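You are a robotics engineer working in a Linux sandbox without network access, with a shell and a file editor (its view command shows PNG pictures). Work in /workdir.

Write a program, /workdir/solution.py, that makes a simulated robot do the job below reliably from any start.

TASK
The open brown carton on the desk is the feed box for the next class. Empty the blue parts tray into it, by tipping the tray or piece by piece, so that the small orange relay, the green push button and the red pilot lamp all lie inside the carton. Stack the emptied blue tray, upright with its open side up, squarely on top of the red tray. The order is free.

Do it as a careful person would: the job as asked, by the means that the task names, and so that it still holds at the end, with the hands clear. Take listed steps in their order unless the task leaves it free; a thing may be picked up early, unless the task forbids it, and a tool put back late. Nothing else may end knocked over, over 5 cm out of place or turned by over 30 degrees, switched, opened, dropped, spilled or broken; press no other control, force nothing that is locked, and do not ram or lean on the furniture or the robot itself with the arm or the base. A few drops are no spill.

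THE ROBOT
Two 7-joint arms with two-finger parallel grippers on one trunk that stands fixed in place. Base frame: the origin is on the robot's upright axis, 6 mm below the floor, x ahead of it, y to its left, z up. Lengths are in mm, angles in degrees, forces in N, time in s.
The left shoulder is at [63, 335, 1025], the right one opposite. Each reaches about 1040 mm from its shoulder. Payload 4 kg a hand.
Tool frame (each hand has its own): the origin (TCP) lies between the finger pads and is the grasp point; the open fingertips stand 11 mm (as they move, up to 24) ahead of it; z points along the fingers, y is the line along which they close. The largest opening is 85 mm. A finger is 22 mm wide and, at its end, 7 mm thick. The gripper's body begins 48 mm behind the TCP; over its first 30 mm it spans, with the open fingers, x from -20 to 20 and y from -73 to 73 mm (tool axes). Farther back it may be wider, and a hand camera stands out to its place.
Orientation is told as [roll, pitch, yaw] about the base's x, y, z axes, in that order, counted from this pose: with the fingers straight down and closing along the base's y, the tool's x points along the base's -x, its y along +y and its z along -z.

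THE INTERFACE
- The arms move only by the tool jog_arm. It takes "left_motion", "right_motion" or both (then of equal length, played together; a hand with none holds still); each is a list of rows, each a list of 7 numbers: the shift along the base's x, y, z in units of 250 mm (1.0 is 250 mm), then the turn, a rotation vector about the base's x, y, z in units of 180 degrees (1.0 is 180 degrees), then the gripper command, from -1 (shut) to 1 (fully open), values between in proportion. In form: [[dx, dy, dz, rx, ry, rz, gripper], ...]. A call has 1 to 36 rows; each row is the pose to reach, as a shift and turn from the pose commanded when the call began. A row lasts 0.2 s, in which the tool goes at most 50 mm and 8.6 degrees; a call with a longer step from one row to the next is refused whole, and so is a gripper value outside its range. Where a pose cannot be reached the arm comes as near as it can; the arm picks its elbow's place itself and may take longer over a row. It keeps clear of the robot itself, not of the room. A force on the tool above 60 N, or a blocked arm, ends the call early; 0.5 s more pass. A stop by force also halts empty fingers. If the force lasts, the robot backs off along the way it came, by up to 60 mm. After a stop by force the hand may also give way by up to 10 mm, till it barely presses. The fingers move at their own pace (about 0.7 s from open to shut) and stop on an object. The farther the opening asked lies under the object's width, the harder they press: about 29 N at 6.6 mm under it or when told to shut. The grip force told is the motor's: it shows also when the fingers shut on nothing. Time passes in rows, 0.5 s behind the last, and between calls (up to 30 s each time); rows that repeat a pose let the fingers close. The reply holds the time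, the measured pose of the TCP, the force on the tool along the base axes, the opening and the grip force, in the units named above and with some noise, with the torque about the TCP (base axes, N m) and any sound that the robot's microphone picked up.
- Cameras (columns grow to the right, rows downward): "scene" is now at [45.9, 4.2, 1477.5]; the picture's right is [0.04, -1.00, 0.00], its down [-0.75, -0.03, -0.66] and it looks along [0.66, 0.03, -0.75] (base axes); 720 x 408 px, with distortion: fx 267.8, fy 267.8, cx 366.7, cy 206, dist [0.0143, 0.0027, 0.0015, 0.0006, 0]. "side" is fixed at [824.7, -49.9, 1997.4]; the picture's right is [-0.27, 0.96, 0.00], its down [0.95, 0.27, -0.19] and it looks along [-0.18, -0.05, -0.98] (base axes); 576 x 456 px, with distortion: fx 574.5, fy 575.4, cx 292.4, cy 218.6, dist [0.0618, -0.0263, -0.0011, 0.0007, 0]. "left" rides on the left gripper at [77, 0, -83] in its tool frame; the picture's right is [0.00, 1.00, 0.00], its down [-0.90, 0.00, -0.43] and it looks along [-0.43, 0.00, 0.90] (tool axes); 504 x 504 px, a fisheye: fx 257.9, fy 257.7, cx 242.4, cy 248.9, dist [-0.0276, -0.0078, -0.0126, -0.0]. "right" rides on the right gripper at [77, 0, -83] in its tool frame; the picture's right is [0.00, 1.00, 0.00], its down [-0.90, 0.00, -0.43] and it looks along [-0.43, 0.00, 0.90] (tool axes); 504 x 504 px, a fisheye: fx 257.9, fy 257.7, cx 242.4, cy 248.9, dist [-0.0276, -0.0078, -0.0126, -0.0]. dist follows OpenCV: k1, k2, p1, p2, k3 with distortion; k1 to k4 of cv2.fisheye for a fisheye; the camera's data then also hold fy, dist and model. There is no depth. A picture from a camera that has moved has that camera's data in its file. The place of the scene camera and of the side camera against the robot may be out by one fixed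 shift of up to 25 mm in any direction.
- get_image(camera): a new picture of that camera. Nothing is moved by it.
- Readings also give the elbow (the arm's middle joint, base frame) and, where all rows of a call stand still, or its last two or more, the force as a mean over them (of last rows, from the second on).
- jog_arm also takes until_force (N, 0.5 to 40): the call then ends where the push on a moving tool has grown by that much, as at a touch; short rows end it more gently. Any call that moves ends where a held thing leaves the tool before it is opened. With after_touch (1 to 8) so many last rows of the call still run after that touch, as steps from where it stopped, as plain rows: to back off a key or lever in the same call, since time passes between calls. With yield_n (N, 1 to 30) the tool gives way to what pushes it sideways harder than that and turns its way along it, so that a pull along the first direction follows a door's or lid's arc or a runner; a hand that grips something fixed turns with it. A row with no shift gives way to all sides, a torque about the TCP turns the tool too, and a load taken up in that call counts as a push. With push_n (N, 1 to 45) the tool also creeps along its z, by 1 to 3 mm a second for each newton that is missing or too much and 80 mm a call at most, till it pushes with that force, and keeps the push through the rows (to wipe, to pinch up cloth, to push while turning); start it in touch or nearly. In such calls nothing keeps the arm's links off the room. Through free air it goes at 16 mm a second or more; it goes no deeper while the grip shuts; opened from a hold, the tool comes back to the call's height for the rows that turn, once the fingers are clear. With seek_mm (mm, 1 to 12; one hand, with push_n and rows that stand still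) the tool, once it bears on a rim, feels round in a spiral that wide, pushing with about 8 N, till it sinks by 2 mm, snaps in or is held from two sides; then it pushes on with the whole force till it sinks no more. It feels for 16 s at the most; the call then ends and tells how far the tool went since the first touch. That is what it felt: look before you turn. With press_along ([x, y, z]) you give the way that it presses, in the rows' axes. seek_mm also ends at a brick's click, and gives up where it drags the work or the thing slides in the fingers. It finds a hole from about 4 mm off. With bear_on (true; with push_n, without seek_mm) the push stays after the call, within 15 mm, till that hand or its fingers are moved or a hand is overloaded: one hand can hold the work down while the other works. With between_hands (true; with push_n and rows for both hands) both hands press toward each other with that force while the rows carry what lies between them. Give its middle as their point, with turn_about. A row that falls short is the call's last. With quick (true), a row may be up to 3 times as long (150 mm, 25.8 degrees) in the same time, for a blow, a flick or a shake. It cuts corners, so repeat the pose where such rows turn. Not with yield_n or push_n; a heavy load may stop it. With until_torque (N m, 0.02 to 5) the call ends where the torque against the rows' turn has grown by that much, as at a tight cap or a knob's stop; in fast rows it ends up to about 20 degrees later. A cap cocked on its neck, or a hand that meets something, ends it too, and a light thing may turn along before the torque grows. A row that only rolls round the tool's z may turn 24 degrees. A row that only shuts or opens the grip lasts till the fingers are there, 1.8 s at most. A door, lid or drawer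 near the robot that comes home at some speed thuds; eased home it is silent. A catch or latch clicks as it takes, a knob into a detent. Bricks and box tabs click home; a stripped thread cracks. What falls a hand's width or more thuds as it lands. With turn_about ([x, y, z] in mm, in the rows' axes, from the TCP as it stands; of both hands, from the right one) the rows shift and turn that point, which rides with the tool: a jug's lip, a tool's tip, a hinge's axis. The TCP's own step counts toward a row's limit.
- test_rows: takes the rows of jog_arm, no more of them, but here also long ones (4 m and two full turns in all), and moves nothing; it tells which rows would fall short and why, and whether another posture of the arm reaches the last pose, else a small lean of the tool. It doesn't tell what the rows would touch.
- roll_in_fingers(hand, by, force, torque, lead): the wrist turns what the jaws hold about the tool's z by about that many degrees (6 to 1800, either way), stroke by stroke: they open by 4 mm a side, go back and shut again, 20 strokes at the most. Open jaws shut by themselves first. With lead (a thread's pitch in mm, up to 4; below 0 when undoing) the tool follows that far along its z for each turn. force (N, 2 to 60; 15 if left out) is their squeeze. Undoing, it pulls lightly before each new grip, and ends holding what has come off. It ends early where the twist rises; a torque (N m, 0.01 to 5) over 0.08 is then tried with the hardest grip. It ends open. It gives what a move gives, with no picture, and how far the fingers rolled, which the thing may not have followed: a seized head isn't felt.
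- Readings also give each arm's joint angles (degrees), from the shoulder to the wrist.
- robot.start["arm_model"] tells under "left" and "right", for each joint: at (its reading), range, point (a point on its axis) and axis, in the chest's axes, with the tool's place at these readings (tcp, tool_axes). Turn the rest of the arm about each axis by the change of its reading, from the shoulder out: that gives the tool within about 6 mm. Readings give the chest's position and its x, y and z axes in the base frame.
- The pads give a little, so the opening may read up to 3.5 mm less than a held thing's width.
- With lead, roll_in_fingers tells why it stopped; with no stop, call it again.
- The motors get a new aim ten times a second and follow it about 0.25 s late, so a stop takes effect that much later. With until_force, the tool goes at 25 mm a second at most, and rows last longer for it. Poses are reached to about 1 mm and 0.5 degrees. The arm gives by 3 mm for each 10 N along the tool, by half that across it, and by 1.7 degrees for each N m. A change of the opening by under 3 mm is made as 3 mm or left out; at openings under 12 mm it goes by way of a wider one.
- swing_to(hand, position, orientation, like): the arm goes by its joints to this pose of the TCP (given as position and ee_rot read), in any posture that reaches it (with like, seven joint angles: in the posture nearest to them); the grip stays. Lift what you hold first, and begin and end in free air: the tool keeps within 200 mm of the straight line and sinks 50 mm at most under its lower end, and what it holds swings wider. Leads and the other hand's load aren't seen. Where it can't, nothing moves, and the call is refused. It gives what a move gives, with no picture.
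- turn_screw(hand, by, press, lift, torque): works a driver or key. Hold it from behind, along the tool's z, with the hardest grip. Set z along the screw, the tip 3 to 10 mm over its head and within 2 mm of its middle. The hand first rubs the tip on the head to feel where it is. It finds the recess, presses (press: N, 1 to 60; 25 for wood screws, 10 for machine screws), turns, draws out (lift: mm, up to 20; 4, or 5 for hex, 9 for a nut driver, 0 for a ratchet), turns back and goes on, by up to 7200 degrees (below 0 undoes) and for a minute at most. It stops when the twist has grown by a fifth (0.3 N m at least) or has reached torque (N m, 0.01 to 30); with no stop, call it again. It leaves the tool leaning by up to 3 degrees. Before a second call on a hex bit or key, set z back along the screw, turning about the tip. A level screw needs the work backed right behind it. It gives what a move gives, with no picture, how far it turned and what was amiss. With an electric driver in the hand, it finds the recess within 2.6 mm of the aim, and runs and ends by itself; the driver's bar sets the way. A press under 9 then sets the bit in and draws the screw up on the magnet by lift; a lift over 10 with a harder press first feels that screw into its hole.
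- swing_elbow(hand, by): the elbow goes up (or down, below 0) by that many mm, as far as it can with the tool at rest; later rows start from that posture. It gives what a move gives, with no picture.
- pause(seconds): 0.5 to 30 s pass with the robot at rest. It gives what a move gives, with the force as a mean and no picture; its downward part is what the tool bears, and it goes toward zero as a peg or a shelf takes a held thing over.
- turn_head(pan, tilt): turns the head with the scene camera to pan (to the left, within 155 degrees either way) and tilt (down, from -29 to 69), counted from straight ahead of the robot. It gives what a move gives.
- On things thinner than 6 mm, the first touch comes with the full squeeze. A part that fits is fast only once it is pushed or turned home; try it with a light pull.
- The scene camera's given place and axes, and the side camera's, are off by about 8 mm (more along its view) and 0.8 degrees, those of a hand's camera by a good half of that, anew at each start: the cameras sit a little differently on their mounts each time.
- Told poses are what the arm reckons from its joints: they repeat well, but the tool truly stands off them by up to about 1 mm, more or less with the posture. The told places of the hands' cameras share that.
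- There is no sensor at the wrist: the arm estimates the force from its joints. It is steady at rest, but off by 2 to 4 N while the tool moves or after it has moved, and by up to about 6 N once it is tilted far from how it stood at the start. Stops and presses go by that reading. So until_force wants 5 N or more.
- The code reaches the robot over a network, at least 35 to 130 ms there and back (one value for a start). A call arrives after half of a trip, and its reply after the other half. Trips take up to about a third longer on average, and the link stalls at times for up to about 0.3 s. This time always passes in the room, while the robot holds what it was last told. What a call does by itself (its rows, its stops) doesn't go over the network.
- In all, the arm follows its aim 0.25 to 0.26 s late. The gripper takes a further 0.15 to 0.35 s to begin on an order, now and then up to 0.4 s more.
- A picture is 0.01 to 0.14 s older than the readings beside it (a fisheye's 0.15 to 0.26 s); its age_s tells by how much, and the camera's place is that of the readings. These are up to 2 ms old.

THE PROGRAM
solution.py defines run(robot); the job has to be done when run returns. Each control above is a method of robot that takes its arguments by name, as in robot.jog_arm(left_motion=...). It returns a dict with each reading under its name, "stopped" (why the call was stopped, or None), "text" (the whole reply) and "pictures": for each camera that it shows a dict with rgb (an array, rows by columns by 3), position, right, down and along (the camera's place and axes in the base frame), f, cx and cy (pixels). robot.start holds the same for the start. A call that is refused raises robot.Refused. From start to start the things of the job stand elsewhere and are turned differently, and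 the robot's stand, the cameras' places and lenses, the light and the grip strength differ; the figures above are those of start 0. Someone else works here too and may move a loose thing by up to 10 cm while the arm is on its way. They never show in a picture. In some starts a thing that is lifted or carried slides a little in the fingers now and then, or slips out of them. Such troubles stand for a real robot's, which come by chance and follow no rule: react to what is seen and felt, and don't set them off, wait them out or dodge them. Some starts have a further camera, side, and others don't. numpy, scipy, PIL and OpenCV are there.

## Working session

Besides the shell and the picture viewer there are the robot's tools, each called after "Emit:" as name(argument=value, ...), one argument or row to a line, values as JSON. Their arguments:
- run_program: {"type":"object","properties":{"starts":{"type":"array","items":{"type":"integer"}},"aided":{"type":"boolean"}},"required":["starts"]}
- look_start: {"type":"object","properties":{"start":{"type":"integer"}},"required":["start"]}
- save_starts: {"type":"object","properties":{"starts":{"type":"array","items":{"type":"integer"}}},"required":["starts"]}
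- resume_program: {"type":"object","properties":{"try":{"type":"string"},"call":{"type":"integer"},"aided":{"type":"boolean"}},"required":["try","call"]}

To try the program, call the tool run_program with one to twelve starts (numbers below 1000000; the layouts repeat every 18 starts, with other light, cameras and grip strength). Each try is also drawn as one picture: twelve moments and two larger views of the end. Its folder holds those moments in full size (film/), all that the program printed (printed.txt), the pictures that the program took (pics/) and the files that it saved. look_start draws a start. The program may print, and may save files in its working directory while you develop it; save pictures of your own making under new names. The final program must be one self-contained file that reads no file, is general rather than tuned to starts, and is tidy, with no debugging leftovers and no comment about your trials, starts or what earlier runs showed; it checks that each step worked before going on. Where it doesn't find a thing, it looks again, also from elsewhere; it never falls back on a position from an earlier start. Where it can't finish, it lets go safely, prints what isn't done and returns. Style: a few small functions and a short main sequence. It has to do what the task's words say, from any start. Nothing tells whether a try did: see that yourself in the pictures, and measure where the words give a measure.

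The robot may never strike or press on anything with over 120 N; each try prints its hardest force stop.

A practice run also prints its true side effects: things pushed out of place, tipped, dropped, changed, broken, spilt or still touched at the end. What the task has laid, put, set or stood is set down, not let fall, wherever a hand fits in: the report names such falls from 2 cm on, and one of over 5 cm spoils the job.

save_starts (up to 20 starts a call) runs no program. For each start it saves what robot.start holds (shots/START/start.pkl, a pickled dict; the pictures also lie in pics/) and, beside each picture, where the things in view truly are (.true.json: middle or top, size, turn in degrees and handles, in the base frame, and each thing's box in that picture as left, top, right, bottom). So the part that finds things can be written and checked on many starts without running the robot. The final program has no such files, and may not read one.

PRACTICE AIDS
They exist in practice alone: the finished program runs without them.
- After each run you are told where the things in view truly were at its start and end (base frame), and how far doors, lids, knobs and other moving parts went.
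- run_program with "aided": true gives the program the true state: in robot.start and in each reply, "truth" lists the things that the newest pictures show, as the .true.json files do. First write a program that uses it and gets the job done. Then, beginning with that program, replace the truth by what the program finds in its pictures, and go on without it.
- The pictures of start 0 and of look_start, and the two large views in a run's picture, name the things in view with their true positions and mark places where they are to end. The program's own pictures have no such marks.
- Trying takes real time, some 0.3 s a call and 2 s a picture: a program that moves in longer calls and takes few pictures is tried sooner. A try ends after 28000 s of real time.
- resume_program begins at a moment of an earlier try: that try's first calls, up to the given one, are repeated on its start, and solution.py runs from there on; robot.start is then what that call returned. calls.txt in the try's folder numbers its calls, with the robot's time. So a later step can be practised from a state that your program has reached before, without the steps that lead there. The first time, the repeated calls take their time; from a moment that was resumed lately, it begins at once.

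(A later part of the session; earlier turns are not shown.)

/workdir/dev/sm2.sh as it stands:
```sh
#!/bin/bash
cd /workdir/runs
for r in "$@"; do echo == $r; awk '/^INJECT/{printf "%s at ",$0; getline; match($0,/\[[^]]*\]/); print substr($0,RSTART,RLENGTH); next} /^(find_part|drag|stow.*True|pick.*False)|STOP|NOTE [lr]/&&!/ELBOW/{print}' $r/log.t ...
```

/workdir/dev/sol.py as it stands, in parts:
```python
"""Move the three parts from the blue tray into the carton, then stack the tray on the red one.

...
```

```bash
cd /workdir/runs; ../dev/sm2.sh 016_start19 016_start21 016_start35 | sed -E 's/blue tray //g; s/ #[0-9]+ t[0-9]+ L drag\/feel//g; s/ o 0 TOUCH/T/g; s/ -> None//g; s/button/b/g' | cut -c1-3300; echo; tail -22 016_start19/log.txt | grep -v '^  look' | cut -c1-250
```

```text
== 016_start19
S(lamp [704 273] [33. 32.] 85);stow left -> True;S(b [697 204] [32. 30.] 85);INJECT 1 at [643, 281, 912];S(relay [687 114] [38. 32.] 85);stow left -> True;S(b [701 310] [46. 36.] 17); [702, 311, 868]T;drag left (702 311 865|-1 -1 90) 0;S(b [699 251. ] [47. 33.] 19);INJECT 2 at [656, 298, 913];S(b [634 135] [30. 33.] 48); [636, 135, 880]T;drag left (636 135 865|0 2 180) 0;S(b [685 159] [30. 32.] 51);pick left (685 159 839|0 0 141) 490 -> False;S(b [708. 251] [29. 32.] 50);INJECT 3 at [649, 307, 914];S(b [751 284. ] [34. 47.] 15);INJECT 4 at [636, 118, 913];S(b [728 207] [29. 45.] 80); [730, 207, 874]T;drag left (729 207 865|-1 -1 30) 0;S(b [698 207] [28. 46.] 85); #220 t454 L move_part/stow [642, 153, 982] o 30 NOTE left hand out of reach, approached as far as the arm can: row 33 (row 33: joint 7 at its end (; #221 t455 L move_part/stow [641, 152, 982] o 30 NOTE left hand out of reach, approached as far as the arm can: row 1 (row 1: joint 7 at its end (1 ;INJECT 5 at [641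, 151, 983]; #223 t458 L stow/withdraw [613, 161, 1032] o 44 NOTE left hand out of reach, approached as far as the arm can: row 3 (row 3: joint 7 at its end (1 ; #224 t459 L look_down/gaze [613, 161, 1032] o 84 NOTE left hand out of reach, approached as far as the arm can: row 1 (row 1: joint 7 at its end (1; #228 t461 L look_down/gaze [613, 161, 1031] o 84 NOTE left hand out of reach, approached as far as the arm can: row 1 (row 1: joint 7 at its end (1; #232 t463 L look_down/gaze [613, 161, 1031] o 84 NOTE left hand out of reach, approached as far as the arm can: row 1 (row 1: joint 7 at its end (1;None; #236 t466 L look_down/gaze [613, 161, 1031] o 84 NOTE left hand out of reach, approached as far as the arm can: row 1 (row 1: joint 7 at its end (1; #240 t468 L look_down/gaze [613, 161, 1031] o 84 NOTE left hand out of reach, approached as far as the arm can: row 1 (row 1: joint 7 at its end (1; #244 t470 L look_down/gaze [613, 161, 1031] o 84 NOTE left hand out of reach, approached as far as the arm can: row 1 (row 1: joint 7 at its end (1; #248 t472 L look_down/gaze [613, 161, 1031] o 84 NOTE left hand out of reach, approached as far as the arm can: row 1 (row 1: joint 7 at its end (1; #252 t474 L look_down/gaze [613, 161, 1031] o 84 NOTE left hand out of reach, approached as far as the arm can: row 1 (row 1: joint 7 at its end (1; #256 t476 L look_down/gaze [613, 161, 1031] o 84 NOTE left hand out of reach, approached as far as the arm can: row 1 (row 1: joint 7 at its end (1; #260 t478 L look_down/gaze [613, 161, 1031] o 84 NOTE left hand out of reach, approached as far as the arm can: row 1 (row 1: joint 7 at its end (1; #264 t480 L look_down/gaze [613, 161, 1031] o 84 NOTE left hand out of reach, approached as far as the arm can: row 1 (row 1: joint 7 at its end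 (1; #268 t482 L look_down/gaze [613, 161, 1031] o 84 NOTE left hand out of reach, approached as far as the arm can: row 1 (row 1: joint 7 at its end (1; #272 t484 L look_down/park [612, 162, 1031] o 84 NOTE left hand out of reach, approached as far as the arm can: row 1 (row 1: joint 7 at its end (1; #274 t486 L look_down/park [611, 162, 1031] o 84 NOTE left hand out of reach, approached as far as the arm can: row 1 (row 1: joint 7 at its end (1; #277 t489 L run/feel [583, 174, 1077] o 84 NOTE left hand out 
== 016_start21
S(lamp [783 102] [34. 31.] 73);stow left -> True;S(b [775 32] [33. 29.] 82);INJECT 1 at [806, -63, 917];S(relay [759 -59] [30. 21.] 4); #82 t180 L pick/feel [760, -41, 859] o 50 TOUCH;pick left (758 -51 844|0 -36 -85) 498 -> False;None;None;None;
== 016_start35
S(lamp [762 386] [33. 33.] 5);stow left -> True;S(b [763 316] [31. 29.] 89); #61 t146 L pick/withdraw [753, 317, 925] o 0 SLIP;pick left (761 316 836|0 9 179) 517 -> False;S(relay [763 226] [39. 33.] 90);stow left -> True;S(b [817 338] [45. 33.] 32);INJECT 1 at [799, 410, 909];S(b [747. 412] [46. 33.] 52);INJECT 2 at [706, 397, 909];S(b [725 372] [28. 46.] 4); [727, 372, 867]T;drag left (726 372 861|-1 -1 60) 0;S(b [754. 364] [28. 46.] 4); #158 t331 L pick/withdraw [751, 365, 943] o 0 SLIP;pick left (754 364 835|0 0 93) 48 -> False;S(b [699 345] [34. 47.] 73); #174 t358 L pick/withdraw [703, 342, 943] o 0 SLIP;pick left (701 344 837|0 -9 163) 446 -> False;S(b [733 347] [46. 33.] 47); #190 t387 L pick/withdraw [735, 328, 938] o 12 SLIP;pick left (734 342 842|12 -9 46) 537 -> False;S(b [766 340] [33. 46.] 10);drag left (769 341 862|-6 -4 60) 0;S(b [766 341] [33. 47.] 11);INJECT 3 at [713, 234, 908]; #219 t462 L stow/withdraw [674, 242, 986] o 51 NOTE left hand out of reach, approached as far as the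 arm can: row 7 (row 7: joint 5, 7 at its end (; #222 t480 L look_down/gaze [713, 313, 1071] o 85 NOTE left hand out of reach, approached as far as the arm can: row 15 (row 15: joint 5, 7 at its e;S(b [760 304. ] [47. 28.] 76); #233 t502 L pick/withdraw [757, 293, 938] o 0 SLIP;pick left (760 302 836|0 -9 75) 48 -> False; #235 t507 L look_down/gaze [717, 317, 1064] o 85 NOTE left hand out of reach, approached as far as the arm can: row 16 (row 16: joint 5, 7 at its e; #238 t508 L look_down/gaze [717, 317, 1064] o 85 NOTE left hand out of reach, approached as far as the arm can: row 1 (row 1: joint 5, 7 at its end;S(b [730 296] [45. 33.] 37); #250 t536 L move_part/stow [777, 246, 971] o 0 SLIP;INJECT 4 at [777, 246, 971]; #254 t543 L look_down/gaze [726, 298, 1072] o 84 NOTE left hand out of reach, approached as far as the arm can: row 4 (row 4: joint 5, 7 at its end; #257 t544 L look_down/gaze [727, 295, 1072] o 84 NOTE left hand out of reach, approached as far as the arm can: row 1 (row 1: joint 5, 7 at its end;S(b [782 248] [34. 46.] 56);drag left (784 248 862|-8 0 90) 0; #269 t571 L look_down/gaze [717, 319, 1071] o 85 NOTE left hand out of reach, approached as far as the arm can: row 13 (row 13: joint 5, 7 at its e; #272 t572 L look_down/gaze [722, 310, 1071] o 85 NOTE left hand out of reach, approached as far as the arm can: row 1 (row 1: joint 5, 7 at its end;S(b [781 248. ] [34. 47.] 55); #285 t596 L move_part/stow [729, 255, 1019] o 36 NOTE left hand out of reach, approached as far as the arm can: row 5 (row 5: joint 5, 7 at its end;INJECT 5 at [729, 255, 1019]; #288 t601 L look_down/gaze [701, 277, 1071] o 85 NOTE left hand out of reach, approached as far as the arm can: row 1 (row 1: joint 5, 7 at its end; #292 t603 L look_down/gaze [704, 279, 1071] o 85 NOTE left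 hand out of reach, approached as far as the arm can: row 1 (row 1: joint 5, 7 at its end;S(b [779 281] [46. 33.] 65); #305 t631 L move_part/stow [715, 252, 980] o 36 NOTE left hand out of reach, approached as far as the arm can: row 16 (row 16: joint 5, 7 at its en;INJECT 6 at [715, 253, 979]; #308 t636 L look_down/gaze [698, 266, 1072] o 85 NOTE left hand out of reach, approached as far as the arm can: row 1 (row 1: joint 5, 7 at its end; #311 t637 L look_down/gaze [710, 265, 10

   #260 t478 L look_down/gaze [613.5, 161.0, 1031.8] o 84.8 q [64, 60, 110, 99, -86, 88, -175] NOTE left hand out of reach, approached as far as the arm can: row 1 (row 1: joint 7 at its end (1 is at the shoulder); short by 16.0 mm and 7.0 degrees)
   #261 t479 L ELBOW [613.6, 161.0, 1031.8] o 84.8 q [64, 60, 110, 99, -86, 88, -175] NOTE left hand out of reach, approached as far as the arm can: row 1
   #264 t480 L look_down/gaze [613.6, 161.0, 1031.8] o 84.8 q [64, 60, 110, 99, -86, 88, -175] NOTE left hand out of reach, approached as far as the arm can: row 1 (row 1: joint 7 at its end (1 is at the shoulder); short by 10.0 mm and 7.0 degrees)
   #265 t481 L ELBOW [613.6, 161.0, 1031.8] o 84.8 q [64, 60, 110, 99, -86, 88, -175] NOTE left hand out of reach, approached as far as the arm can: row 1
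   #268 t482 L look_down/gaze [613.5, 161.0, 1031.8] o 84.8 q [64, 60, 110, 99, -86, 88, -175] NOTE left hand out of reach, approached as far as the arm can: row 1 (row 1: joint 7 at its end (1 is at the shoulder); short by 13.0 mm and 7.0 degrees)
   #269 t483 L ELBOW [613.5, 161.0, 1031.8] o 84.8 q [64, 60, 110, 99, -86, 88, -175] NOTE left hand out of reach, approached as far as the arm can: row 1
   #272 t484 L look_down/park [612.8, 162.6, 1031.4] o 84.8 q [63, 62, 112, 99, -87, 90, -175] NOTE left hand out of reach, approached as far as the arm can: row 1 (row 1: joint 7 at its end (1 is at the shoulder); short by 19.0 mm and 7.0 degrees)
   #273 t485 L ELBOW [612.8, 162.1, 1031.7] o 84.8 q [63, 61, 111, 99, -86, 89, -175] NOTE left hand out of reach, approached as far as the arm can: row 1
   #274 t486 L look_down/park [611.9, 162.2, 1031.6] o 84.8 q [63, 61, 111, 99, -86, 89, -175] NOTE left hand out of reach, approached as far as the arm can: row 1 (row 1: joint 7 at its end (1 is at the shoulder); short by 20.0 mm and 7.0 degrees)
   #275 t487 L ELBOW [611.9, 162.3, 1031.7] o 84.8 q [64, 60, 110, 99, -86, 88, -175] NOTE left hand out of reach, approached as far as the arm can: row 1
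   #276 t488 L run/withdraw [584.0, 173.6, 1077.6] o 84.8 q [64, 59, 119, 98, -83, 97, -175]
   #277 t489 L run/feel [583.5, 174.2, 1077.3] o 84.8 q [60, 65, 125, 98, -88, 105, -175] NOTE left hand out of reach, approached as far as the arm can: row 1 (row 1: joint 7 at its end (1 is at the shoulder); short by 3.0 mm and 1.0 degrees)
   #278 t490 L run/feel [582.5, 175.6, 1076.7] o 84.8 q [61, 63, 124, 98, -87, 103, -175] NOTE left hand out of reach, approached as far as the arm can: row 1 (row 1: joint 7 at its end (1 is at the shoulder); short by 4.0 mm and 2.0 degrees)
   #279 t491 L run/feel [582.8, 175.7, 1076.9] o 84.8 q [60, 65, 126, 98, -88, 106, -175] NOTE left hand out of reach, approached as far as the arm can: row 1 (row 1: joint 7 at its end (1 is at the shoulder); short by 4.0 mm and 2.0 degrees)
   #280 t492 R run/withdraw [470.1, -559.2, 1183.8] o 85.3 q [-24, 16, 13, 64, -9, 92, 35]
   #281 t496 R run/feel [480.4, -560.5, 1130.2] o 85.3 q [-24, 16, 13, 73, -9, 83, 36]
stacked -> False 0s
cpu 51.497753824
```

```bash
cd /workdir/dev; wc -l sol.py; sed -n 1,400p sol.py
```

```text
1099 sol.py
"""Move the three parts from the blue tray into the carton, then stack the tray on the red one.

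Poses are 4 x 4 matrices in the base frame; lengths are in mm, angles in degrees.
"""
from collections import Counter, namedtuple
from contextlib import suppress
from functools import lru_cache
from itertools import product

import cv2
import numpy as np
from numpy.linalg import inv, norm
from scipy.ndimage import map_coordinates
from scipy.optimize import least_squares
from scipy.spatial.distance import cdist
from scipy.spatial.transform import Rotation

UP = np.array([0.0, 0.0, 1.0])
FINGERS_DOWN = np.diag([-1.0, 1.0, -1.0])

# Shapes, each about the middle of its own bottom.
TRAY = (130, 90, 70)  # half length, half width, height
CARTON = (110, 80, 130)
FLAPS = [np.array([(-110, -80, 130), (110, -80, 130), (-110, -14, 166), (110, -14, 166)]),
         np.array([(-110, 80, 130), (34, 80, 130), (-113, 61, 196), (34, 63, 196)])]
WALL = 4
BEVEL = (0.7, 0.7, 1.3)  # a tray's rounded edges make it look smaller by so much
BOXES = {"blue tray": TRAY, "red tray": TRAY, "carton": CARTON}
PARTS = ("lamp", "button", "relay")

# Hue, its tolerance, least saturation and least brightness.
COLOURS = {"blue tray": (219, 14, 0.38, 0.15), "red tray": (2, 14, 0.42, 0.2),
           "carton": (33, 15, 0.3, 0.04), "lamp": (-2, 20, 0.45, 0.25),
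           "button": (140, 35, 0.3, 0.2), "relay": (38, 18, 0.33, 0.55)}

# How far a box is expected to shift and turn between two looks: standing, and in the hand.
LEVEL = np.array([5, 5, 0.01, 0.001, 0.001, 3])
FREE = np.array([5, 5, 3, 1.5, 1.5, 3])

DESK_DEPTH = 375  # free for use, in front of the instrument panel
CARRY_HEIGHT = 225  # of a carried tray's bottom over the desk
TRAVEL_HEIGHT = 265  # of a travelling hand's TCP over the desk
WRIST = 309.5  # behind the TCP
STAND_OFF = 55  # so far from its goal the hand has a last look
MOVED = 12  # a box seen this far from its last place has been moved
THINNEST_PART = 17
WALL_OPENING = 26  # of the fingers, to go over a tray's wall
TOUCH = 8  # N
TRIES = 16  # at each thing

Sighting = namedtuple("Sighting", "part ground floor outline place sizes angle")


class Unfinished(Exception):
    """A step cannot be done."""


# ---------------------------------------------------------------- geometry

def rot(axes, angles):
    return Rotation.from_euler(axes, angles, degrees=True).as_matrix()


def pose(position=(0, 0, 0), turn=np.eye(3)):
    matrix = np.eye(4)
    matrix[:3, :3], matrix[:3, 3] = turn, position
    return matrix


def offset(six):
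    return pose(six[:3], Rotation.from_rotvec(six[3:], degrees=True).as_matrix())


def shifted(frame, shift):
    return pose(shift) @ frame


def backed(tool, distance):
    return tool @ pose((0, 0, -distance))


def backed_to(tool, height):
    return backed(tool, max(0, (tool[2, 3] - height) / tool[2, 2]))


def apply(frame, points):
    return np.asarray(points) @ frame[:3, :3].T + frame[:3, 3]


def unit(vectors):
    return vectors / (norm(vectors, axis=-1, keepdims=True) + 1e-12)


def wrap(angle):
    return (angle + 180) % 360 - 180


def bearing(vector):
    return np.degrees(np.arctan2(vector[1], vector[0]))


def aim(yaw, lean=0, toward=0):
    """Fingers down and turned by yaw, then leant so that they point toward a bearing."""
    return rot("zyz", (yaw - toward, -lean, toward)) @ FINGERS_DOWN


def corners(size):
    return np.array(list(product((-size[0], size[0]), (-size[1], size[1]), (0, size[2]))))


def apart(a, b):
    """How far the corners of a tray-sized box at one pose lie from its corners at another."""
    return cdist(apply(a, corners(TRAY)), apply(b, corners(TRAY))).min(1).max()


@lru_cache(None)
def surface(name):
    """Points all over the walls and flaps of a box."""
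    x, y, z = np.array(BOXES[name]) - WALL / 2
    foot = np.array([(x, y, 0), (x, -y, 0), (-x, -y, 0), (-x, y, 0)])
    plates = [(a, b, a + z * UP, b + z * UP) for a, b in zip(foot, np.roll(foot, 1, 0))]
    return np.concatenate([np.linspace(np.linspace(a, b, 40), np.linspace(c, d, 40), 9)
                           for a, b, c, d in plates + FLAPS * (name == "carton")]).reshape(-1, 3)


# ---------------------------------------------------------------- seeing

def contours(mask):
    return [found[:, 0] for found in cv2.findContours(mask, cv2.RETR_EXTERNAL, cv2.CHAIN_APPROX_NONE)[0]]


class View:
    """One picture, white-balanced, with the means to turn pixels into rays."""

    def __init__(self, bench, hand=None):
        camera = hand.side if hand else "scene"
        picture = bench.robot.get_image(camera=camera)["pictures"][camera]
        self.camera, self.mounts = camera, bench.mounts
        self.told = pose(picture["position"],
                         np.array([picture[axis] for axis in ("right", "down", "along")]).T)
        self.model = cv2.fisheye if picture.get("model") == "fisheye" else cv2
        self.focal = picture["f"]
        self.lens = (np.array([[self.focal, 0, picture["cx"]],
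                               [0, picture.get("fy", self.focal), picture["cy"]], [0, 0, 1.0]]),
                     np.array(picture.get("dist", np.zeros(4)), float))
        rgb = picture["rgb"].astype(np.float32)
        grey = rgb[(rgb.min(2) > 0.72 * rgb.max(2)) & (rgb.max(2) > 60) & (rgb.max(2) < 252)]
        cast = np.median(grey / grey.mean(1, keepdims=True), axis=0)
        self.rgb = (rgb / cast / np.percentile(grey.mean(1), 90)).astype(np.float32)
        self.hsv = cv2.cvtColor(cv2.GaussianBlur(self.rgb, (0, 0), 0.8), cv2.COLOR_RGB2HSV)
        self.fingers = hand.fingers() if hand else []

    @property
    def frame(self):
        return self.told @ self.mounts[self.camera]

    def distance(self, point):
        return norm(point - self.told[:3, 3])

    def rays(self, pixels):
        flat = self.model.undistortPoints(np.array(pixels, float).reshape(-1, 1, 2), *self.lens)
        return unit(np.c_[flat[:, 0], np.ones(len(flat))])

    def on_level(self, pixels, height):
        rays = self.rays(pixels) @ self.frame[:3, :3].T
        return self.frame[:3, 3] + rays * (height - self.frame[2, 3]) / rays[:, 2:].clip(max=-0.01)

    def pixels(self, points):
        local = apply(inv(self.frame), points).reshape(-1, 1, 3)
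        local[..., 2] = local[..., 2].clip(min=1)
        return self.model.projectPoints(local, np.zeros(3), np.zeros(3), *self.lens)[0][:, 0]

    def cover(self, points):
        """A mask of what the points span in the picture."""
        hull = cv2.convexHull(self.pixels(points).round().astype(np.int32))
        return cv2.fillConvexPoly(np.zeros(self.rgb.shape[:2], np.uint8), hull, 1)

    def unhidden(self):
        """A mask of all that the hand's own fingers do not hide."""
        hidden = sum(map(self.cover, self.fingers), np.zeros(self.rgb.shape[:2], np.uint8))
        return cv2.erode((hidden == 0).astype(np.uint8), None, iterations=8)

    @lru_cache(30)
    def mask(self, colour):
        hue, tolerance, saturation, brightness = COLOURS[colour]
        h, s, v = cv2.split(self.hsv)
        mask = (abs(wrap(h - hue)) < tolerance) & (s > saturation) & (v > brightness)
        return cv2.morphologyEx(mask.astype(np.uint8), cv2.MORPH_OPEN, None)

    def measure(self, contour, height):
        """The area (square mm) and the place of a patch, as if it lay at a height."""
        place = self.on_level(contour.mean(0), height)[0]
        area = cv2.contourArea(contour) + len(contour) / 2
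        return area * (self.distance(place) / self.focal) ** 2, place

    def foreign(self, ground, region):
        """A mask of what does not look like the ground in a region."""
        brightness = self.hsv[..., 2]
        if ground == "desk":
            odd = (brightness < 0.4) | sum(map(self.mask, PARTS)).clip(max=1)
        elif ground in ("carton", "flap"):
            odd = (1 - self.mask("carton")) | (brightness > 1.3 * np.percentile(brightness[region > 0], 80))
        else:
            odd = 1 - self.mask(ground)
        odd = cv2.morphologyEx(odd & region, cv2.MORPH_CLOSE, None, iterations=1 + (ground == "desk"))
        return cv2.morphologyEx(odd, cv2.MORPH_OPEN, None)

    def parts_in(self, contour, height):
        """Name the part that makes up a patch; where several touch, cut out those with a head."""
        area, _ = self.measure(contour, height)
        patch = cv2.fillPoly(np.zeros(self.rgb.shape[:2], np.uint8), [contour], 1)
        pixel = area / patch.sum()
        heads = {part: patch & self.mask(part) for part in PARTS}
        heads = {part: head for part, head in heads.items() if head.sum() * pixel > 110}
        if len(heads) < 2 and area < 1900:
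            black = (patch & (self.hsv[..., 2] < 0.3)).sum() * pixel
            return [(next(iter(heads), "button"), contour)] if heads or black > 350 else []
        pieces = []
        for part, head in heads.items():
            middle = np.argwhere(head).mean(0)[::-1].round().astype(int)
            piece = patch & cv2.circle(np.zeros_like(patch), middle, round(20 / pixel**0.5), 1, -1)
            pieces.append((part, max(contours(piece if part == "button" else head), key=len)))
        return pieces

    def edge(self, contour):
        """The contour to a fraction of a pixel, where it borders cleanly on grey background."""
        def steepest(values):
            slope = norm(np.diff(values, axis=1), axis=2)
            weight = (slope - 0.4 * slope.max(1, keepdims=True)).clip(min=1e-9)
            return weight @ (steps[1:] - 0.25) / weight.sum(1)

        along = unit(np.roll(contour, -3, 0) - np.roll(contour, 3, 0))
        outward, steps = along[:, ::-1] * (-1, 1), np.arange(-3, 4.1, 0.5)
        x, y = (contour[:, None] + steps[:, None] * outward[:, None]).transpose(2, 0, 1)
        profile = np.stack([map_coordinates(c, (y, x), order=1) for c in cv2.split(self.rgb)], -1)
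        shift, beyond = steepest(profile), profile[:, -1]
        grey = beyond.min(1) > np.maximum(0.3, 0.65 * beyond.max(1))
        clean = abs(steepest(profile - profile.mean(2, keepdims=True)) - shift) < 0.8
        return (contour + outward * shift[:, None])[grey & clean]

    def outline(self, name, near):
        """Rays that graze the box that stands somewhere near a place."""
        local = apply(inv(self.frame), near + BOXES[name][2] / 2 * UP)
        patches = [contour for contour in contours(self.mask(name))
                   if norm(self.rays(contour.mean(0)) * norm(local) - local) < 280]
        areas = [cv2.contourArea(contour) * (norm(local) / self.focal) ** 2 for contour in patches]
        edges = [self.edge(contour)[::1 + len(contour) // 300]
                 for contour, area in zip(patches, areas) if area > max(3500, 0.2 * max(areas))]
        pixels = np.concatenate(edges + [np.zeros((0, 2))])
        pixels = pixels[map_coordinates(self.unhidden(), pixels.T[::-1], order=0) > 0]
        return self.rays(pixels) if len(pixels) > 20 else None


def outside_hull(rays, vertices):
    """By what angle (radians) each ray passes outside a convex body."""
    planes = unit(np.cross(vertices[:, None], vertices)[~np.eye(len(vertices), dtype=bool)])
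    return (rays @ planes[(planes @ vertices.T).max(1) < 1e-6].T).max(1, initial=-1)


def misfit(name, frame, outlines):
    """How far seen outlines lie outside the box at that pose, in units of their noise."""
    box = corners(CARTON if name == "carton" else np.subtract(TRAY, BEVEL))
    errors = []
    for view, rays in outlines:
        local, distance = inv(view.frame) @ frame, view.distance(frame[:3, 3])
        if name == "carton":
            angle = np.min([outside_hull(rays, apply(local, body)) for body in (box, *FLAPS)], axis=0)
        else:  # a glossy wall seen edge-on mirrors the desk, which leaves the rim as the outline
            whole, rim = (outside_hull(rays, apply(local, body)) for body in (box, box[1::2]))
            angle = np.where(abs(rim) < np.minimum(abs(whole), 2 / view.focal), rim, whole)
        errors.append(angle * distance / (0.5 + distance / 700))
    return np.concatenate(errors)


def solve(errors, spreads, scales):
    """Least squares that discounts outliers, ever more sharply, for unknowns near zero."""
    def cost(x, scale):
        e = errors(x * spreads)
        return np.r_[np.sign(e) * scale * np.sqrt(np.log1p((e / scale) ** 2)), 3 * x]

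    x = np.zeros(len(spreads))
    for scale in scales:
        x = least_squares(cost, x, args=(scale,), max_nfev=15, ftol=1e-4).x
    return x * spreads


def fit(name, guess, outlines, scales, spreads):
    """The pose near a guess that explains the outlines best, and how well it does (up to 1)."""
    if not outlines:
        return 0, None
    frame = guess @ offset(solve(lambda x: misfit(name, guess @ offset(x), outlines),
                                 np.array(spreads), scales))
    errors = misfit(name, frame, outlines)
    return np.mean(abs(errors) < 2 * scales[-1]) - np.mean(errors > 4 * scales[-1]), frame


class Bench:
    """What is known of the desk, the boxes on it and the cameras that see them."""

    def __init__(self, robot):
        self.robot = robot
        self.hands = Hand(robot, "left"), Hand(robot, "right")
        self.mounts = {camera: np.eye(4) for camera in ("scene", "left", "right")}
        self.boxes = {}
        self.desk = 800.0  # a usual desk's height, until it is measured
        self.console = None  # on the foot of the instrument panel, x pointing into it
        self.views, self.seen = [], set()  # of the last look
        self.missing = list(PARTS)  # not known to be in the carton

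    @property
    def holder(self):
        return next((hand for hand in self.hands if hand.load is not None), None)

    def other(self, hand):
        return self.hands[hand is self.hands[0]]

    def park(self):
        for hand in self.hands:
            hand.park()

    def off_console(self, place, gap):
        """The shift that brings a place at least so far in front of the panel."""
        return -self.console[:3, 0] * max(0, apply(inv(self.console), place)[0] + gap)

    def outlines(self, name, views):
        found = [(view, view.outline(name, self.boxes[name][:3, 3])) for view in views]
        return [(view, rays) for view, rays in found if rays is not None]

    def search(self, name, views, rise=0.01, noise=1):
        """Fit a box from scratch, beginning at the largest patch of its colour."""
        patches = [view.measure(contour, self.desk + BOXES[name][2] / 2)
                   for view in views for contour in contours(view.mask(name))]
        patches = [(area, *place[:2]) for area, place in patches
                   if area > 5000 and 300 < place[0] < 1100 and abs(place[1]) < 900]
        if not patches:
            return 0, None
        place = np.array([*max(patches)[1:], self.desk])
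        found = [(view, view.outline(name, place)) for view in views]
        outlines = [(view, rays) for view, rays in found if rays is not None]
        fits = [fit(name, pose(place, rot("z", yaw)), outlines, (15, noise),
                    (100, 100, rise, 0.001, 0.001, 50))
                for yaw in range(0, 360 if name == "carton" else 180, 45)]
        return max(fits, key=lambda result: result[0])

    def settled(self, frame):
        """A pose made level, on the desk or on the red tray's rim."""
        height = self.desk + TRAY[2] * (frame[2, 3] > self.desk + TRAY[2] / 2)
        return pose((*frame[:2, 3], height), rot("z", bearing(frame[:3, 0])))

    def track(self, name, views):
        """Bring a box's pose up to date; tell whether the views bear it out."""
        outlines, last = self.outlines(name, views), self.boxes[name]
        if not outlines:
            return False
        held = name == "blue tray" and self.holder
        guess, spreads = (last, FREE) if held else (self.settled(last), LEVEL)
        # What hides a box only shrinks its outline, but a box that has moved sticks out of it.
        proof = 0.5 if np.mean(misfit(name, guess, outlines) > 4) > 0.1 else 0.85
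        attempts = [(0.35, lambda: fit(name, guess, outlines, (3, 1), spreads)),
                    (proof, lambda: fit(name, guess, outlines, (30, 6, 1), 20 * spreads)),
                    (proof, lambda: self.search(name, views))]
        if name == "blue tray":
            attempts.append((proof, lambda: fit(name, last, outlines, (30, 6, 1), 20 * FREE)))
        quality, best = 0, last
        for least, attempt in attempts:
            better, frame = attempt() if quality < 0.7 else (0, None)
            if better > max(least, quality + 0.15):
                quality, best = better, frame
        close_view = any(view.camera != "scene" for view, _ in outlines)
        self.boxes[name] = best if close_view or apart(best, last) > MOVED else last
        return quality > 0

    def look(self, *hands):
        """Look with the head and these hands; tell how far any box is from where it was."""
        before = dict(self.boxes)
        self.views = [View(self, hand) for hand in (None, *hands)]
        self.seen = {name for name in BOXES if self.track(name, self.views)}
        return max(apart(before[name], self.boxes[name]) for name in BOXES)

    def calibrate(self, views):
        """Fit the camera mounts, the desk's height and the boxes to all views together."""
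        outlines = {name: self.outlines(name, views) for name in BOXES}
        guesses = {name: shifted(box, (self.desk - box[2, 3]) * UP)
                   for name, box in self.boxes.items()}

        def errors(x):
            self.mounts.update(zip(self.mounts, map(offset, x[:18].reshape(3, 6))))
            for name, (dx, dy, turn) in zip(BOXES, x[19:].reshape(3, 3)):
                self.boxes[name] = guesses[name] @ offset((dx, dy, x[18], 0, 0, turn))
            return np.concatenate([misfit(name, self.boxes[name], outlines[name]) for name in BOXES])

        spreads = np.r_[np.repeat((20, 0.8, 4, 0.4, 4, 0.4), 3), 30, (50, 50, 20) * 3]
        errors(solve(errors, spreads, (20, 4, 1, 0.5)))
        self.desk = self.boxes["carton"][2, 3]

    def find_console(self, views):
        """The panel begins behind the boxes, on the line where the light desk turns dark."""
        def contrast(frame):
            total = 0
            for view in views:
```

```bash
cd /workdir/dev; sed -n 400,760p sol.py
```

```text
            for view in views:
                sides = [apply(frame, np.linspace((x, -600, 0), (x, 500, 0), 60)) for x in (-6, 6)]
                near, far = (map_coordinates(view.hsv[..., 2], view.pixels(side).T[::-1], order=0)
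                             for side in sides)
                total += ((near > 0.7) & (far > 0.1) & (far < 0.65 * near)).sum()
            return total

        lines = [pose(self.desk * UP, rot("z", turn)) @ pose((distance, 0, 0))
                 for turn in np.arange(-15, 15.1, 0.75) for distance in range(650, 1250, 6)]
        behind = np.concatenate([apply(self.boxes[name], corners(BOXES[name])) for name in BOXES])
        self.console = max((line for line in lines if apply(inv(line), behind)[:, 0].max() < 10),
                           key=contrast)

    def obstacles(self, *names):
        """Points on these boxes and on a plane just in front of the panel's knobs."""
        panel = np.array(list(product([-15], range(-900, 900, 20), range(0, 400, 25))))
        return np.concatenate([apply(self.boxes[name], surface(name)) for name in names]
                              + [apply(self.console, panel)])

    def grounds(self, view):
        """What a part may lie on: its name, its height and a mask of what shows of it."""
        free = view.unhidden()
        flap, upright = (view.cover(apply(self.boxes["carton"], flap)) for flap in FLAPS)
        found = [("flap", FLAPS[0][:, 2].mean(), free & cv2.erode(flap, None, iterations=3))]
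        free = free & cv2.erode(1 - (flap | upright), None, iterations=2)
        for name in ("carton", "blue tray", "red tray"):
            walls = apply(self.boxes[name], surface(name))
            mouth = view.cover(walls[abs(surface(name)[:, 2] - BOXES[name][2]) < WALL])
            depth = view.cover(walls[surface(name)[:, 2] < 55])
            found.append((name, WALL, free & depth & cv2.erode(mouth, None)))
            free = free & cv2.erode(1 - view.cover(walls), None, iterations=4)
        ys = [(inv(self.console) @ box)[1, 3] for box in self.boxes.values()]
        top = list(product(np.linspace(-DESK_DEPTH, -15, 9), np.linspace(min(ys) - 200, max(ys) + 220, 30), [0]))
        found.append(("desk", 0, free & view.cover(apply(self.console, top))))
        return [(name, self.desk + height, region) for name, height, region in found if region.any()]

    def sightings(self, view):
        """The parts in a view from above."""
        found = []
        for ground, floor, region in self.grounds(view):
            level = floor + 18
            for patch in contours(view.foreign(ground, region)):
                area, place = view.measure(patch, level)
                if (not 250 < area < (2000 if ground in ("desk", "flap") else 6000)
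                        or norm(place[:2] - view.frame[:2, 3]) > 210):
                    continue
                for part, contour in view.parts_in(patch, level):
                    outline = view.on_level(contour, level)
                    middle, sizes, angle = cv2.minAreaRect(outline[:, :2].astype(np.float32))
                    if 16 < min(sizes) and max(sizes) < 70:
                        found.append(Sighting(part, ground, floor, outline, np.r_[middle, level],
                                              sizes, angle))
        return found


# ---------------------------------------------------------------- moving

def tip_length(opening):
    """How far the fingertips stand ahead of the TCP."""
    return 24 - 13 * (opening / 85) ** 2


def hand_gaps(tool, opening, points):
    """How far the points lie beside and ahead of each block of the hand."""
    half = opening / 2
    # Middle x, half x, half y, rounding and front z of: fingers, inner links, outer links
    # (in three steps), palm, body, connector, camera, its strut, wrist module.
    x, half_x, half_y, rounding, front = np.array([
        (0, 11, half + 13, 0, 24), (0, 18, half + 15, 0, -18), (0, 13, half + 33, 0, -17),
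        (0, 13, min(half + 42, 73), 0, -35), (0, 13, min(half / 2 + 60, 74), 0, -52),
        (0, 20, 42, 0, -48), (0, 0, 0, 38, -98), (-45, 12, 12, 0, -84), (82, 16, 15, 0, -85),
        (54, 16, 7, 0, -105), (53, 13, 36, 10, -133)], np.float32).T[..., None]
    local = apply(inv(tool), points).astype(np.float32)
    px, py, pz = local[(abs(local - (20, 0, 0)) < (105, 100, 350)).all(1)].T
    beside = np.hypot((abs(px - x) - half_x).clip(min=0), (abs(py) - half_y).clip(min=0))
    return (beside - rounding).clip(min=0), pz - front


def clearance(tool, opening, points):
    """The least gap, counted up to 25 mm, while the hand comes in along its fingers."""
    beside, ahead = hand_gaps(tool, opening, points)
    return np.hypot(beside, ahead.clip(min=0)).min(initial=25)


def lean_and_yaw(tool):
    axis = np.cross(-UP, tool[:3, 2])
    lean = unit(axis) * np.degrees(np.arctan2(norm(axis), -tool[2, 2]))
    return lean, bearing(-(offset(np.r_[0, 0, 0, -lean]) @ tool)[:3, 0])


class Hand:
    """One arm with its gripper."""

    def __init__(self, robot, side):
        self.robot, self.side, self.sign = robot, side, 1 if side == "left" else -1
        self.shoulder = np.array([60, 330 * self.sign, 1025])
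        self.rest = pose((480, 560 * self.sign, 1130), aim(180, 10))
        self.reply, self.asked = robot.start, 85
        self.load = None  # pose of a held tray in the tool's frame

    def read(self, name):
        return self.reply[f"{self.side}_{name}"]

    @property
    def tool(self):
        return pose(self.read("position"), rot("xyz", self.read("ee_rot")) @ FINGERS_DOWN)

    def fingers(self):
        """For each finger, points that span it and its links."""
        half = self.read("opening") / 2
        edge = np.array([(11, half, 24), (11, half + 9, 24), (18, half, -20), (18, half + 35, -17),
                         (20, half / 2, -70), (20, half + 40, -50), (20, 75, -90)])
        return [apply(self.tool, np.r_[edge * (1, side, 1), edge * (-1, side, 1)]) for side in (1, -1)]

    def posture(self, tool):
        """With the elbow up: the span from shoulder to wrist, the wrist's bend and its roll."""
        upper, fore = 420.8, 314.4
        line = backed(tool, WRIST)[:3, 3] - self.shoulder
        span, line = norm(line), unit(line)
        angle = np.arccos(np.clip((span**2 + fore**2 - upper**2) / (2 * span * fore), -1, 1))
        x, y, z = (np.cos(angle) * line - np.sin(angle) * unit(UP - line * line[2])) @ tool[:3, :3]
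        return span, bearing((z, np.hypot(x, y))), bearing((x, -self.sign * y))

    def slack(self, *tools):
        """How well the arm reaches all these poses; below 0 it does not."""
        return min(min(728 - span, span - 300, 2 * (113 - bend), 2 * (bend - 18), 157 - abs(roll))
                   for span, bend, roll in map(self.posture, tools))

    def path(self, start, end, pivot=(0, 0, 0), step=40, turn_step=8):
        """Poses that take the pivot along a straight line, turning the way the wrist can."""
        (lean0, yaw0), (lean1, yaw1) = lean_and_yaw(start), lean_and_yaw(end)
        turn = self.sign * (self.posture(start)[2] - self.posture(end)[2])
        turn += wrap(yaw1 - yaw0 - turn)
        a, b = apply(start, pivot), apply(end, pivot)
        count = 1 + int(max(norm(b - a) / step, (abs(turn) + norm(lean1 - lean0)) / turn_step))
        return [offset(np.r_[a + t * (b - a), lean0 + t * (lean1 - lean0)])
                @ pose(turn=aim(yaw0 + t * turn)) @ pose(-np.array(pivot))
                for t in np.arange(1, count + 1) / count]

    def follow(self, tools, **options):
        """Go through the poses and settle; tell whether the hand got there."""
        tools = tools + tools[-1:] * 3
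        for first in range(0, len(tools), 36):
            start = tools[first - 1] if first else self.tool
            rows = [np.r_[(tool - start)[:3, 3] / 250,
                          Rotation.from_matrix(tool[:3, :3] @ start[:3, :3].T).as_rotvec() / np.pi,
                          self.asked / 42.5 - 1].tolist() for tool in tools[first:first + 36]]
            self.reply = self.robot.jog_arm(**{f"{self.side}_motion": rows}, **options)
            if self.reply["stopped"]:
                self.reply = self.robot.pause(seconds=0.6)
                return False
        return apart(self.tool, tools[-1]) < 8

    def move(self, *tools, step=40, **options):
        """Go to each pose in turn on a straight line."""
        legs = zip((self.tool, *tools), tools)
        return self.follow([tool for leg in legs for tool in self.path(*leg, step=step)], **options)

    def feel(self, *tools, step=5):
        """Move slowly and stop at a touch."""
        return self.move(*tools, step=step, until_force=TOUCH)

    def grip(self, opening):
        self.asked = min(opening, 85)
        self.follow([self.tool])

    def holds(self, least):
        return self.asked == 0 and self.read("opening") > least

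    def rise(self, bench, tool):
        """Poses from this one to the height for travel: straight up, as far as the arm goes."""
        top = shifted(tool, max(0, bench.desk + TRAVEL_HEIGHT - tool[2, 3]) * UP)
        return [self.drawn_in(step) for step in [tool] + self.path(tool, top, step=25)]

    def withdraw(self, bench):
        """Back off along the fingers and rise."""
        self.move(*self.rise(bench, backed(self.tool, STAND_OFF)))

    def drawn_in(self, tool):
        """The pose, shifted on the level toward the shoulder until the arm is long enough."""
        inward = 5 * unit((self.shoulder - tool[:3, 3]) * (1, 1, 0))
        for _ in range(80):
            span, bend, _ = self.posture(tool)
            if span > 730 or bend > 114:
                tool = shifted(tool, inward)
        return tool

    def travel(self, tool):
        """Move through free air, and bring the elbow back on top if it has wandered sideways."""
        arrived = self.move(tool)
        sideways = unit(np.cross(UP, backed(self.tool, WRIST)[:3, 3] - self.shoulder))
        if abs((self.read("elbow") - self.shoulder) @ sideways) > 40:
            with suppress(self.robot.Refused):
                self.reply = self.robot.swing_elbow(hand=self.side, by=200)
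        return arrived

    def park(self):
        if apart(self.tool, self.rest) > 20 and not (self.travel(self.rest) or self.travel(self.rest)):
            raise Unfinished(f"the {self.side} arm does not get out of the way")

    def gaze(self, bench, place, back=0, lean=20, spin=180):
        """At the height for travel, put the camera over a place, or by so much short of it."""
        self.asked, line = 85, (place - self.shoulder) * (1, 1, 0)
        turn = aim(bearing(line) + spin, lean, bearing(line))
        x, y, _ = place - back * unit(line) - turn @ (77, 0, -83)
        self.travel(self.drawn_in(pose((x, y, bench.desk + TRAVEL_HEIGHT), turn)))


# ---------------------------------------------------------------- survey

def glance(bench):
    """Find the three boxes roughly, with the head."""
    bench.boxes.clear()
    for pan in (0, 30, -30):
        bench.robot.turn_head(pan=pan, tilt=42)
        view = View(bench)
        for name in BOXES.keys() - bench.boxes.keys():
            quality, frame = bench.search(name, [view], rise=30, noise=2)
            if quality > 0.5:
                bench.boxes[name] = frame
        if len(bench.boxes) == len(BOXES):
            middle = np.mean([box[:3, 3] for box in bench.boxes.values()], axis=0)
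            bench.desk = middle[2]
            bench.robot.turn_head(pan=float(bearing(middle)), tilt=42)
            return
    raise Unfinished("cannot find the " + " or the ".join(BOXES.keys() - bench.boxes.keys()))


def survey(bench):
    """Look at the boxes from several sides, which also tells how the cameras really sit."""
    bench.park()
    for _ in range(3):
        glance(bench)
        bench.desk += 25
        views = [View(bench)]
        for hand in bench.hands:
            place = min((box[:3, 3] for box in bench.boxes.values()),
                        key=lambda place: -hand.sign * place[1])
            place = 0.75 * place + 0.25 * bench.boxes["carton"][:3, 3]
            for back, lean, spin in ((130, 5, 90), (230, 45, 270), (40, 25, 180)):
                hand.gaze(bench, place, back, lean, spin * hand.sign)
                views.append(View(bench, hand))
            hand.park()
        views.append(View(bench))
        for name in BOXES:
            quality, frame = bench.search(name, views[1:-1], rise=50, noise=6)
            if quality > 0.3:
                bench.boxes[name] = frame
        bench.desk = np.mean([box[2, 3] for box in bench.boxes.values()])
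        bench.calibrate(views)
        if all(np.mean(misfit(name, bench.boxes[name], [outline]) > 3) < 0.15 for name in BOXES
               for outline in bench.outlines(name, [views[0], views[-1]])):
            bench.find_console(views[1:])
            return
    raise Unfinished("the views of the desk do not agree")


# ---------------------------------------------------------------- parts

def look_down(bench, place):
    """The parts that show from over a place."""
    hand = bench.hands[int(place[1] < -180)]
    bench.other(hand).park()
    hand.gaze(bench, place + bench.off_console(place, 80))
    bench.look(hand)
    return bench.sightings(bench.views[-1])


def find_part(bench, places, tries):
    """Look down on the places in turn, and then straight down on a part outside the carton."""
    for place in places:
        for again in (True, True, False):
            loose = [found for found in look_down(bench, place)
                     if found.ground == "blue tray" or bench.missing and found.ground != "carton"]
            if not loose:
                break
            found = min(loose, key=lambda found: (tries[found.part], PARTS.index(found.part)))
            if not again or norm((found.place - place)[:2]) < 25:
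                return found
            place = found.place
    return None


def tray_places(bench):
    """The blue tray's middle and its two ends, wherever the tray is by then."""
    return (apply(bench.boxes["blue tray"], (along, 0, 0)) for along in (0, -80, 80))


def desk_places(bench):
    """While a part is missing: places all over the desk, those on the way to the carton first."""
    if not bench.missing:
        return []
    ys = [(inv(bench.console) @ bench.boxes[name])[1, 3] for name in BOXES]
    grid = list(product((-90, -310), np.arange(max(ys) + 160, min(ys) - 160, -170), [0]))
    between = (bench.boxes["blue tray"] + bench.boxes["carton"])[:3, 3] / 2
    return [between, *sorted(apply(bench.console, grid), key=lambda place: norm(place - between))]


def around(bench, found):
    """Points on all that stands round a part."""
    others = [other.outline + rise * UP for other in bench.sightings(bench.views[-1])
              if norm(other.place - found.place) > 10 for rise in (0, 25)]
    return np.concatenate([bench.obstacles(*BOXES), *others])


def pinches(found):
    """Ways to pinch a part across parallel sides: the pose, the opening and a cost."""
    standing_lamp = found.part == "lamp" and 25 < min(found.sizes) <= max(found.sizes) < 42
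    place = np.r_[found.place[:2], found.floor + (31 if standing_lamp else 15)]
    for turn, pitch, roll, spare in product(range(0, 360, 30 if standing_lamp else 90),
                                            range(-45, 46, 9), range(-18, 19, 6), (20, 10)):
        width = max(found.sizes[turn % 180 == 0], 28)
        opening = width + spare
        tool = backed(pose(place, rot("xyz", (roll, pitch, found.angle + turn)) @ FINGERS_DOWN), 10)
        lowest = apply(tool, corners((11, opening / 2 + 7, tip_length(opening))))[:, 2].min()
        tool = backed_to(tool, tool[2, 3] + found.floor + 4.5 - lowest)
        if norm(tool[:3, 3] - place) < tip_length(width) - 3 and (width < 42 or abs(roll) < 10):
            yield tool, opening, 0.25 * abs(pitch) + 0.9 * abs(roll) + width - 1.2 * spare


def presses(found):
    """Ways to set the shut fingertips on top of a part."""
    top = np.r_[found.place[:2], found.floor + (20 if found.part == "relay" else 27)]
    for yaw, lean, toward in product(range(0, 360, 30), (2, 8, 15, 22, 30), range(0, 360, 30)):
        turn = aim(yaw, lean, toward)
        contact = np.r_[(-60 * turn[2, :2]).clip((-9, -5), (9, 5)), tip_length(0)]
        yield pose(top - turn @ contact, turn), 0, 0.6 * lean


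def best_way(bench, hands, ways, points):
    """The hand, pose and opening of the way that has most room and is within reach, if any."""
    plans = []
    for (tool, opening, cost), hand in product(ways, hands):
        slack = hand.slack(tool, shifted(backed(tool, STAND_OFF), 30 * UP))
        gap = clearance(tool, opening, points) if slack > 0 else 0
        if gap > 2:
            merit = 2 * min(gap, 14) + 0.2 * min(slack, 15) - cost + 15 * (hand.side == "left")
            plans.append((merit, hand, tool, opening))
    for _, hand, tool, opening in sorted(plans, key=lambda plan: -plan[0]):
        if all(hand.slack(step) > -4 and clearance(step, opening, points) > 2
               for step in hand.rise(bench, backed(tool, STAND_OFF))):
            return hand, tool, opening
    return None


def has_gone(bench, found):
    """Whether the newest view shows bare ground where a part was found."""
    view = bench.views[-1]
    spot = view.cover(found.place + corners((5, 5, 5)))
    return any(ground == found.ground and region[spot > 0].mean() > 0.9
               and view.foreign(ground, region)[spot > 0].mean() < 0.4
               for ground, _, region in bench.grounds(view))


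def approach(bench, hand, tool, opening):
    """Come down to just short of a pose; tell whether the boxes are still where they were."""
    hand.asked = min(opening, 85)
    *lower, top = hand.rise(bench, backed(tool, STAND_OFF))
    return (hand.travel(top) and bench.look(hand) < MOVED
            and hand.feel(top, *lower[::-1], step=9) and bench.look(hand) < MOVED)
```

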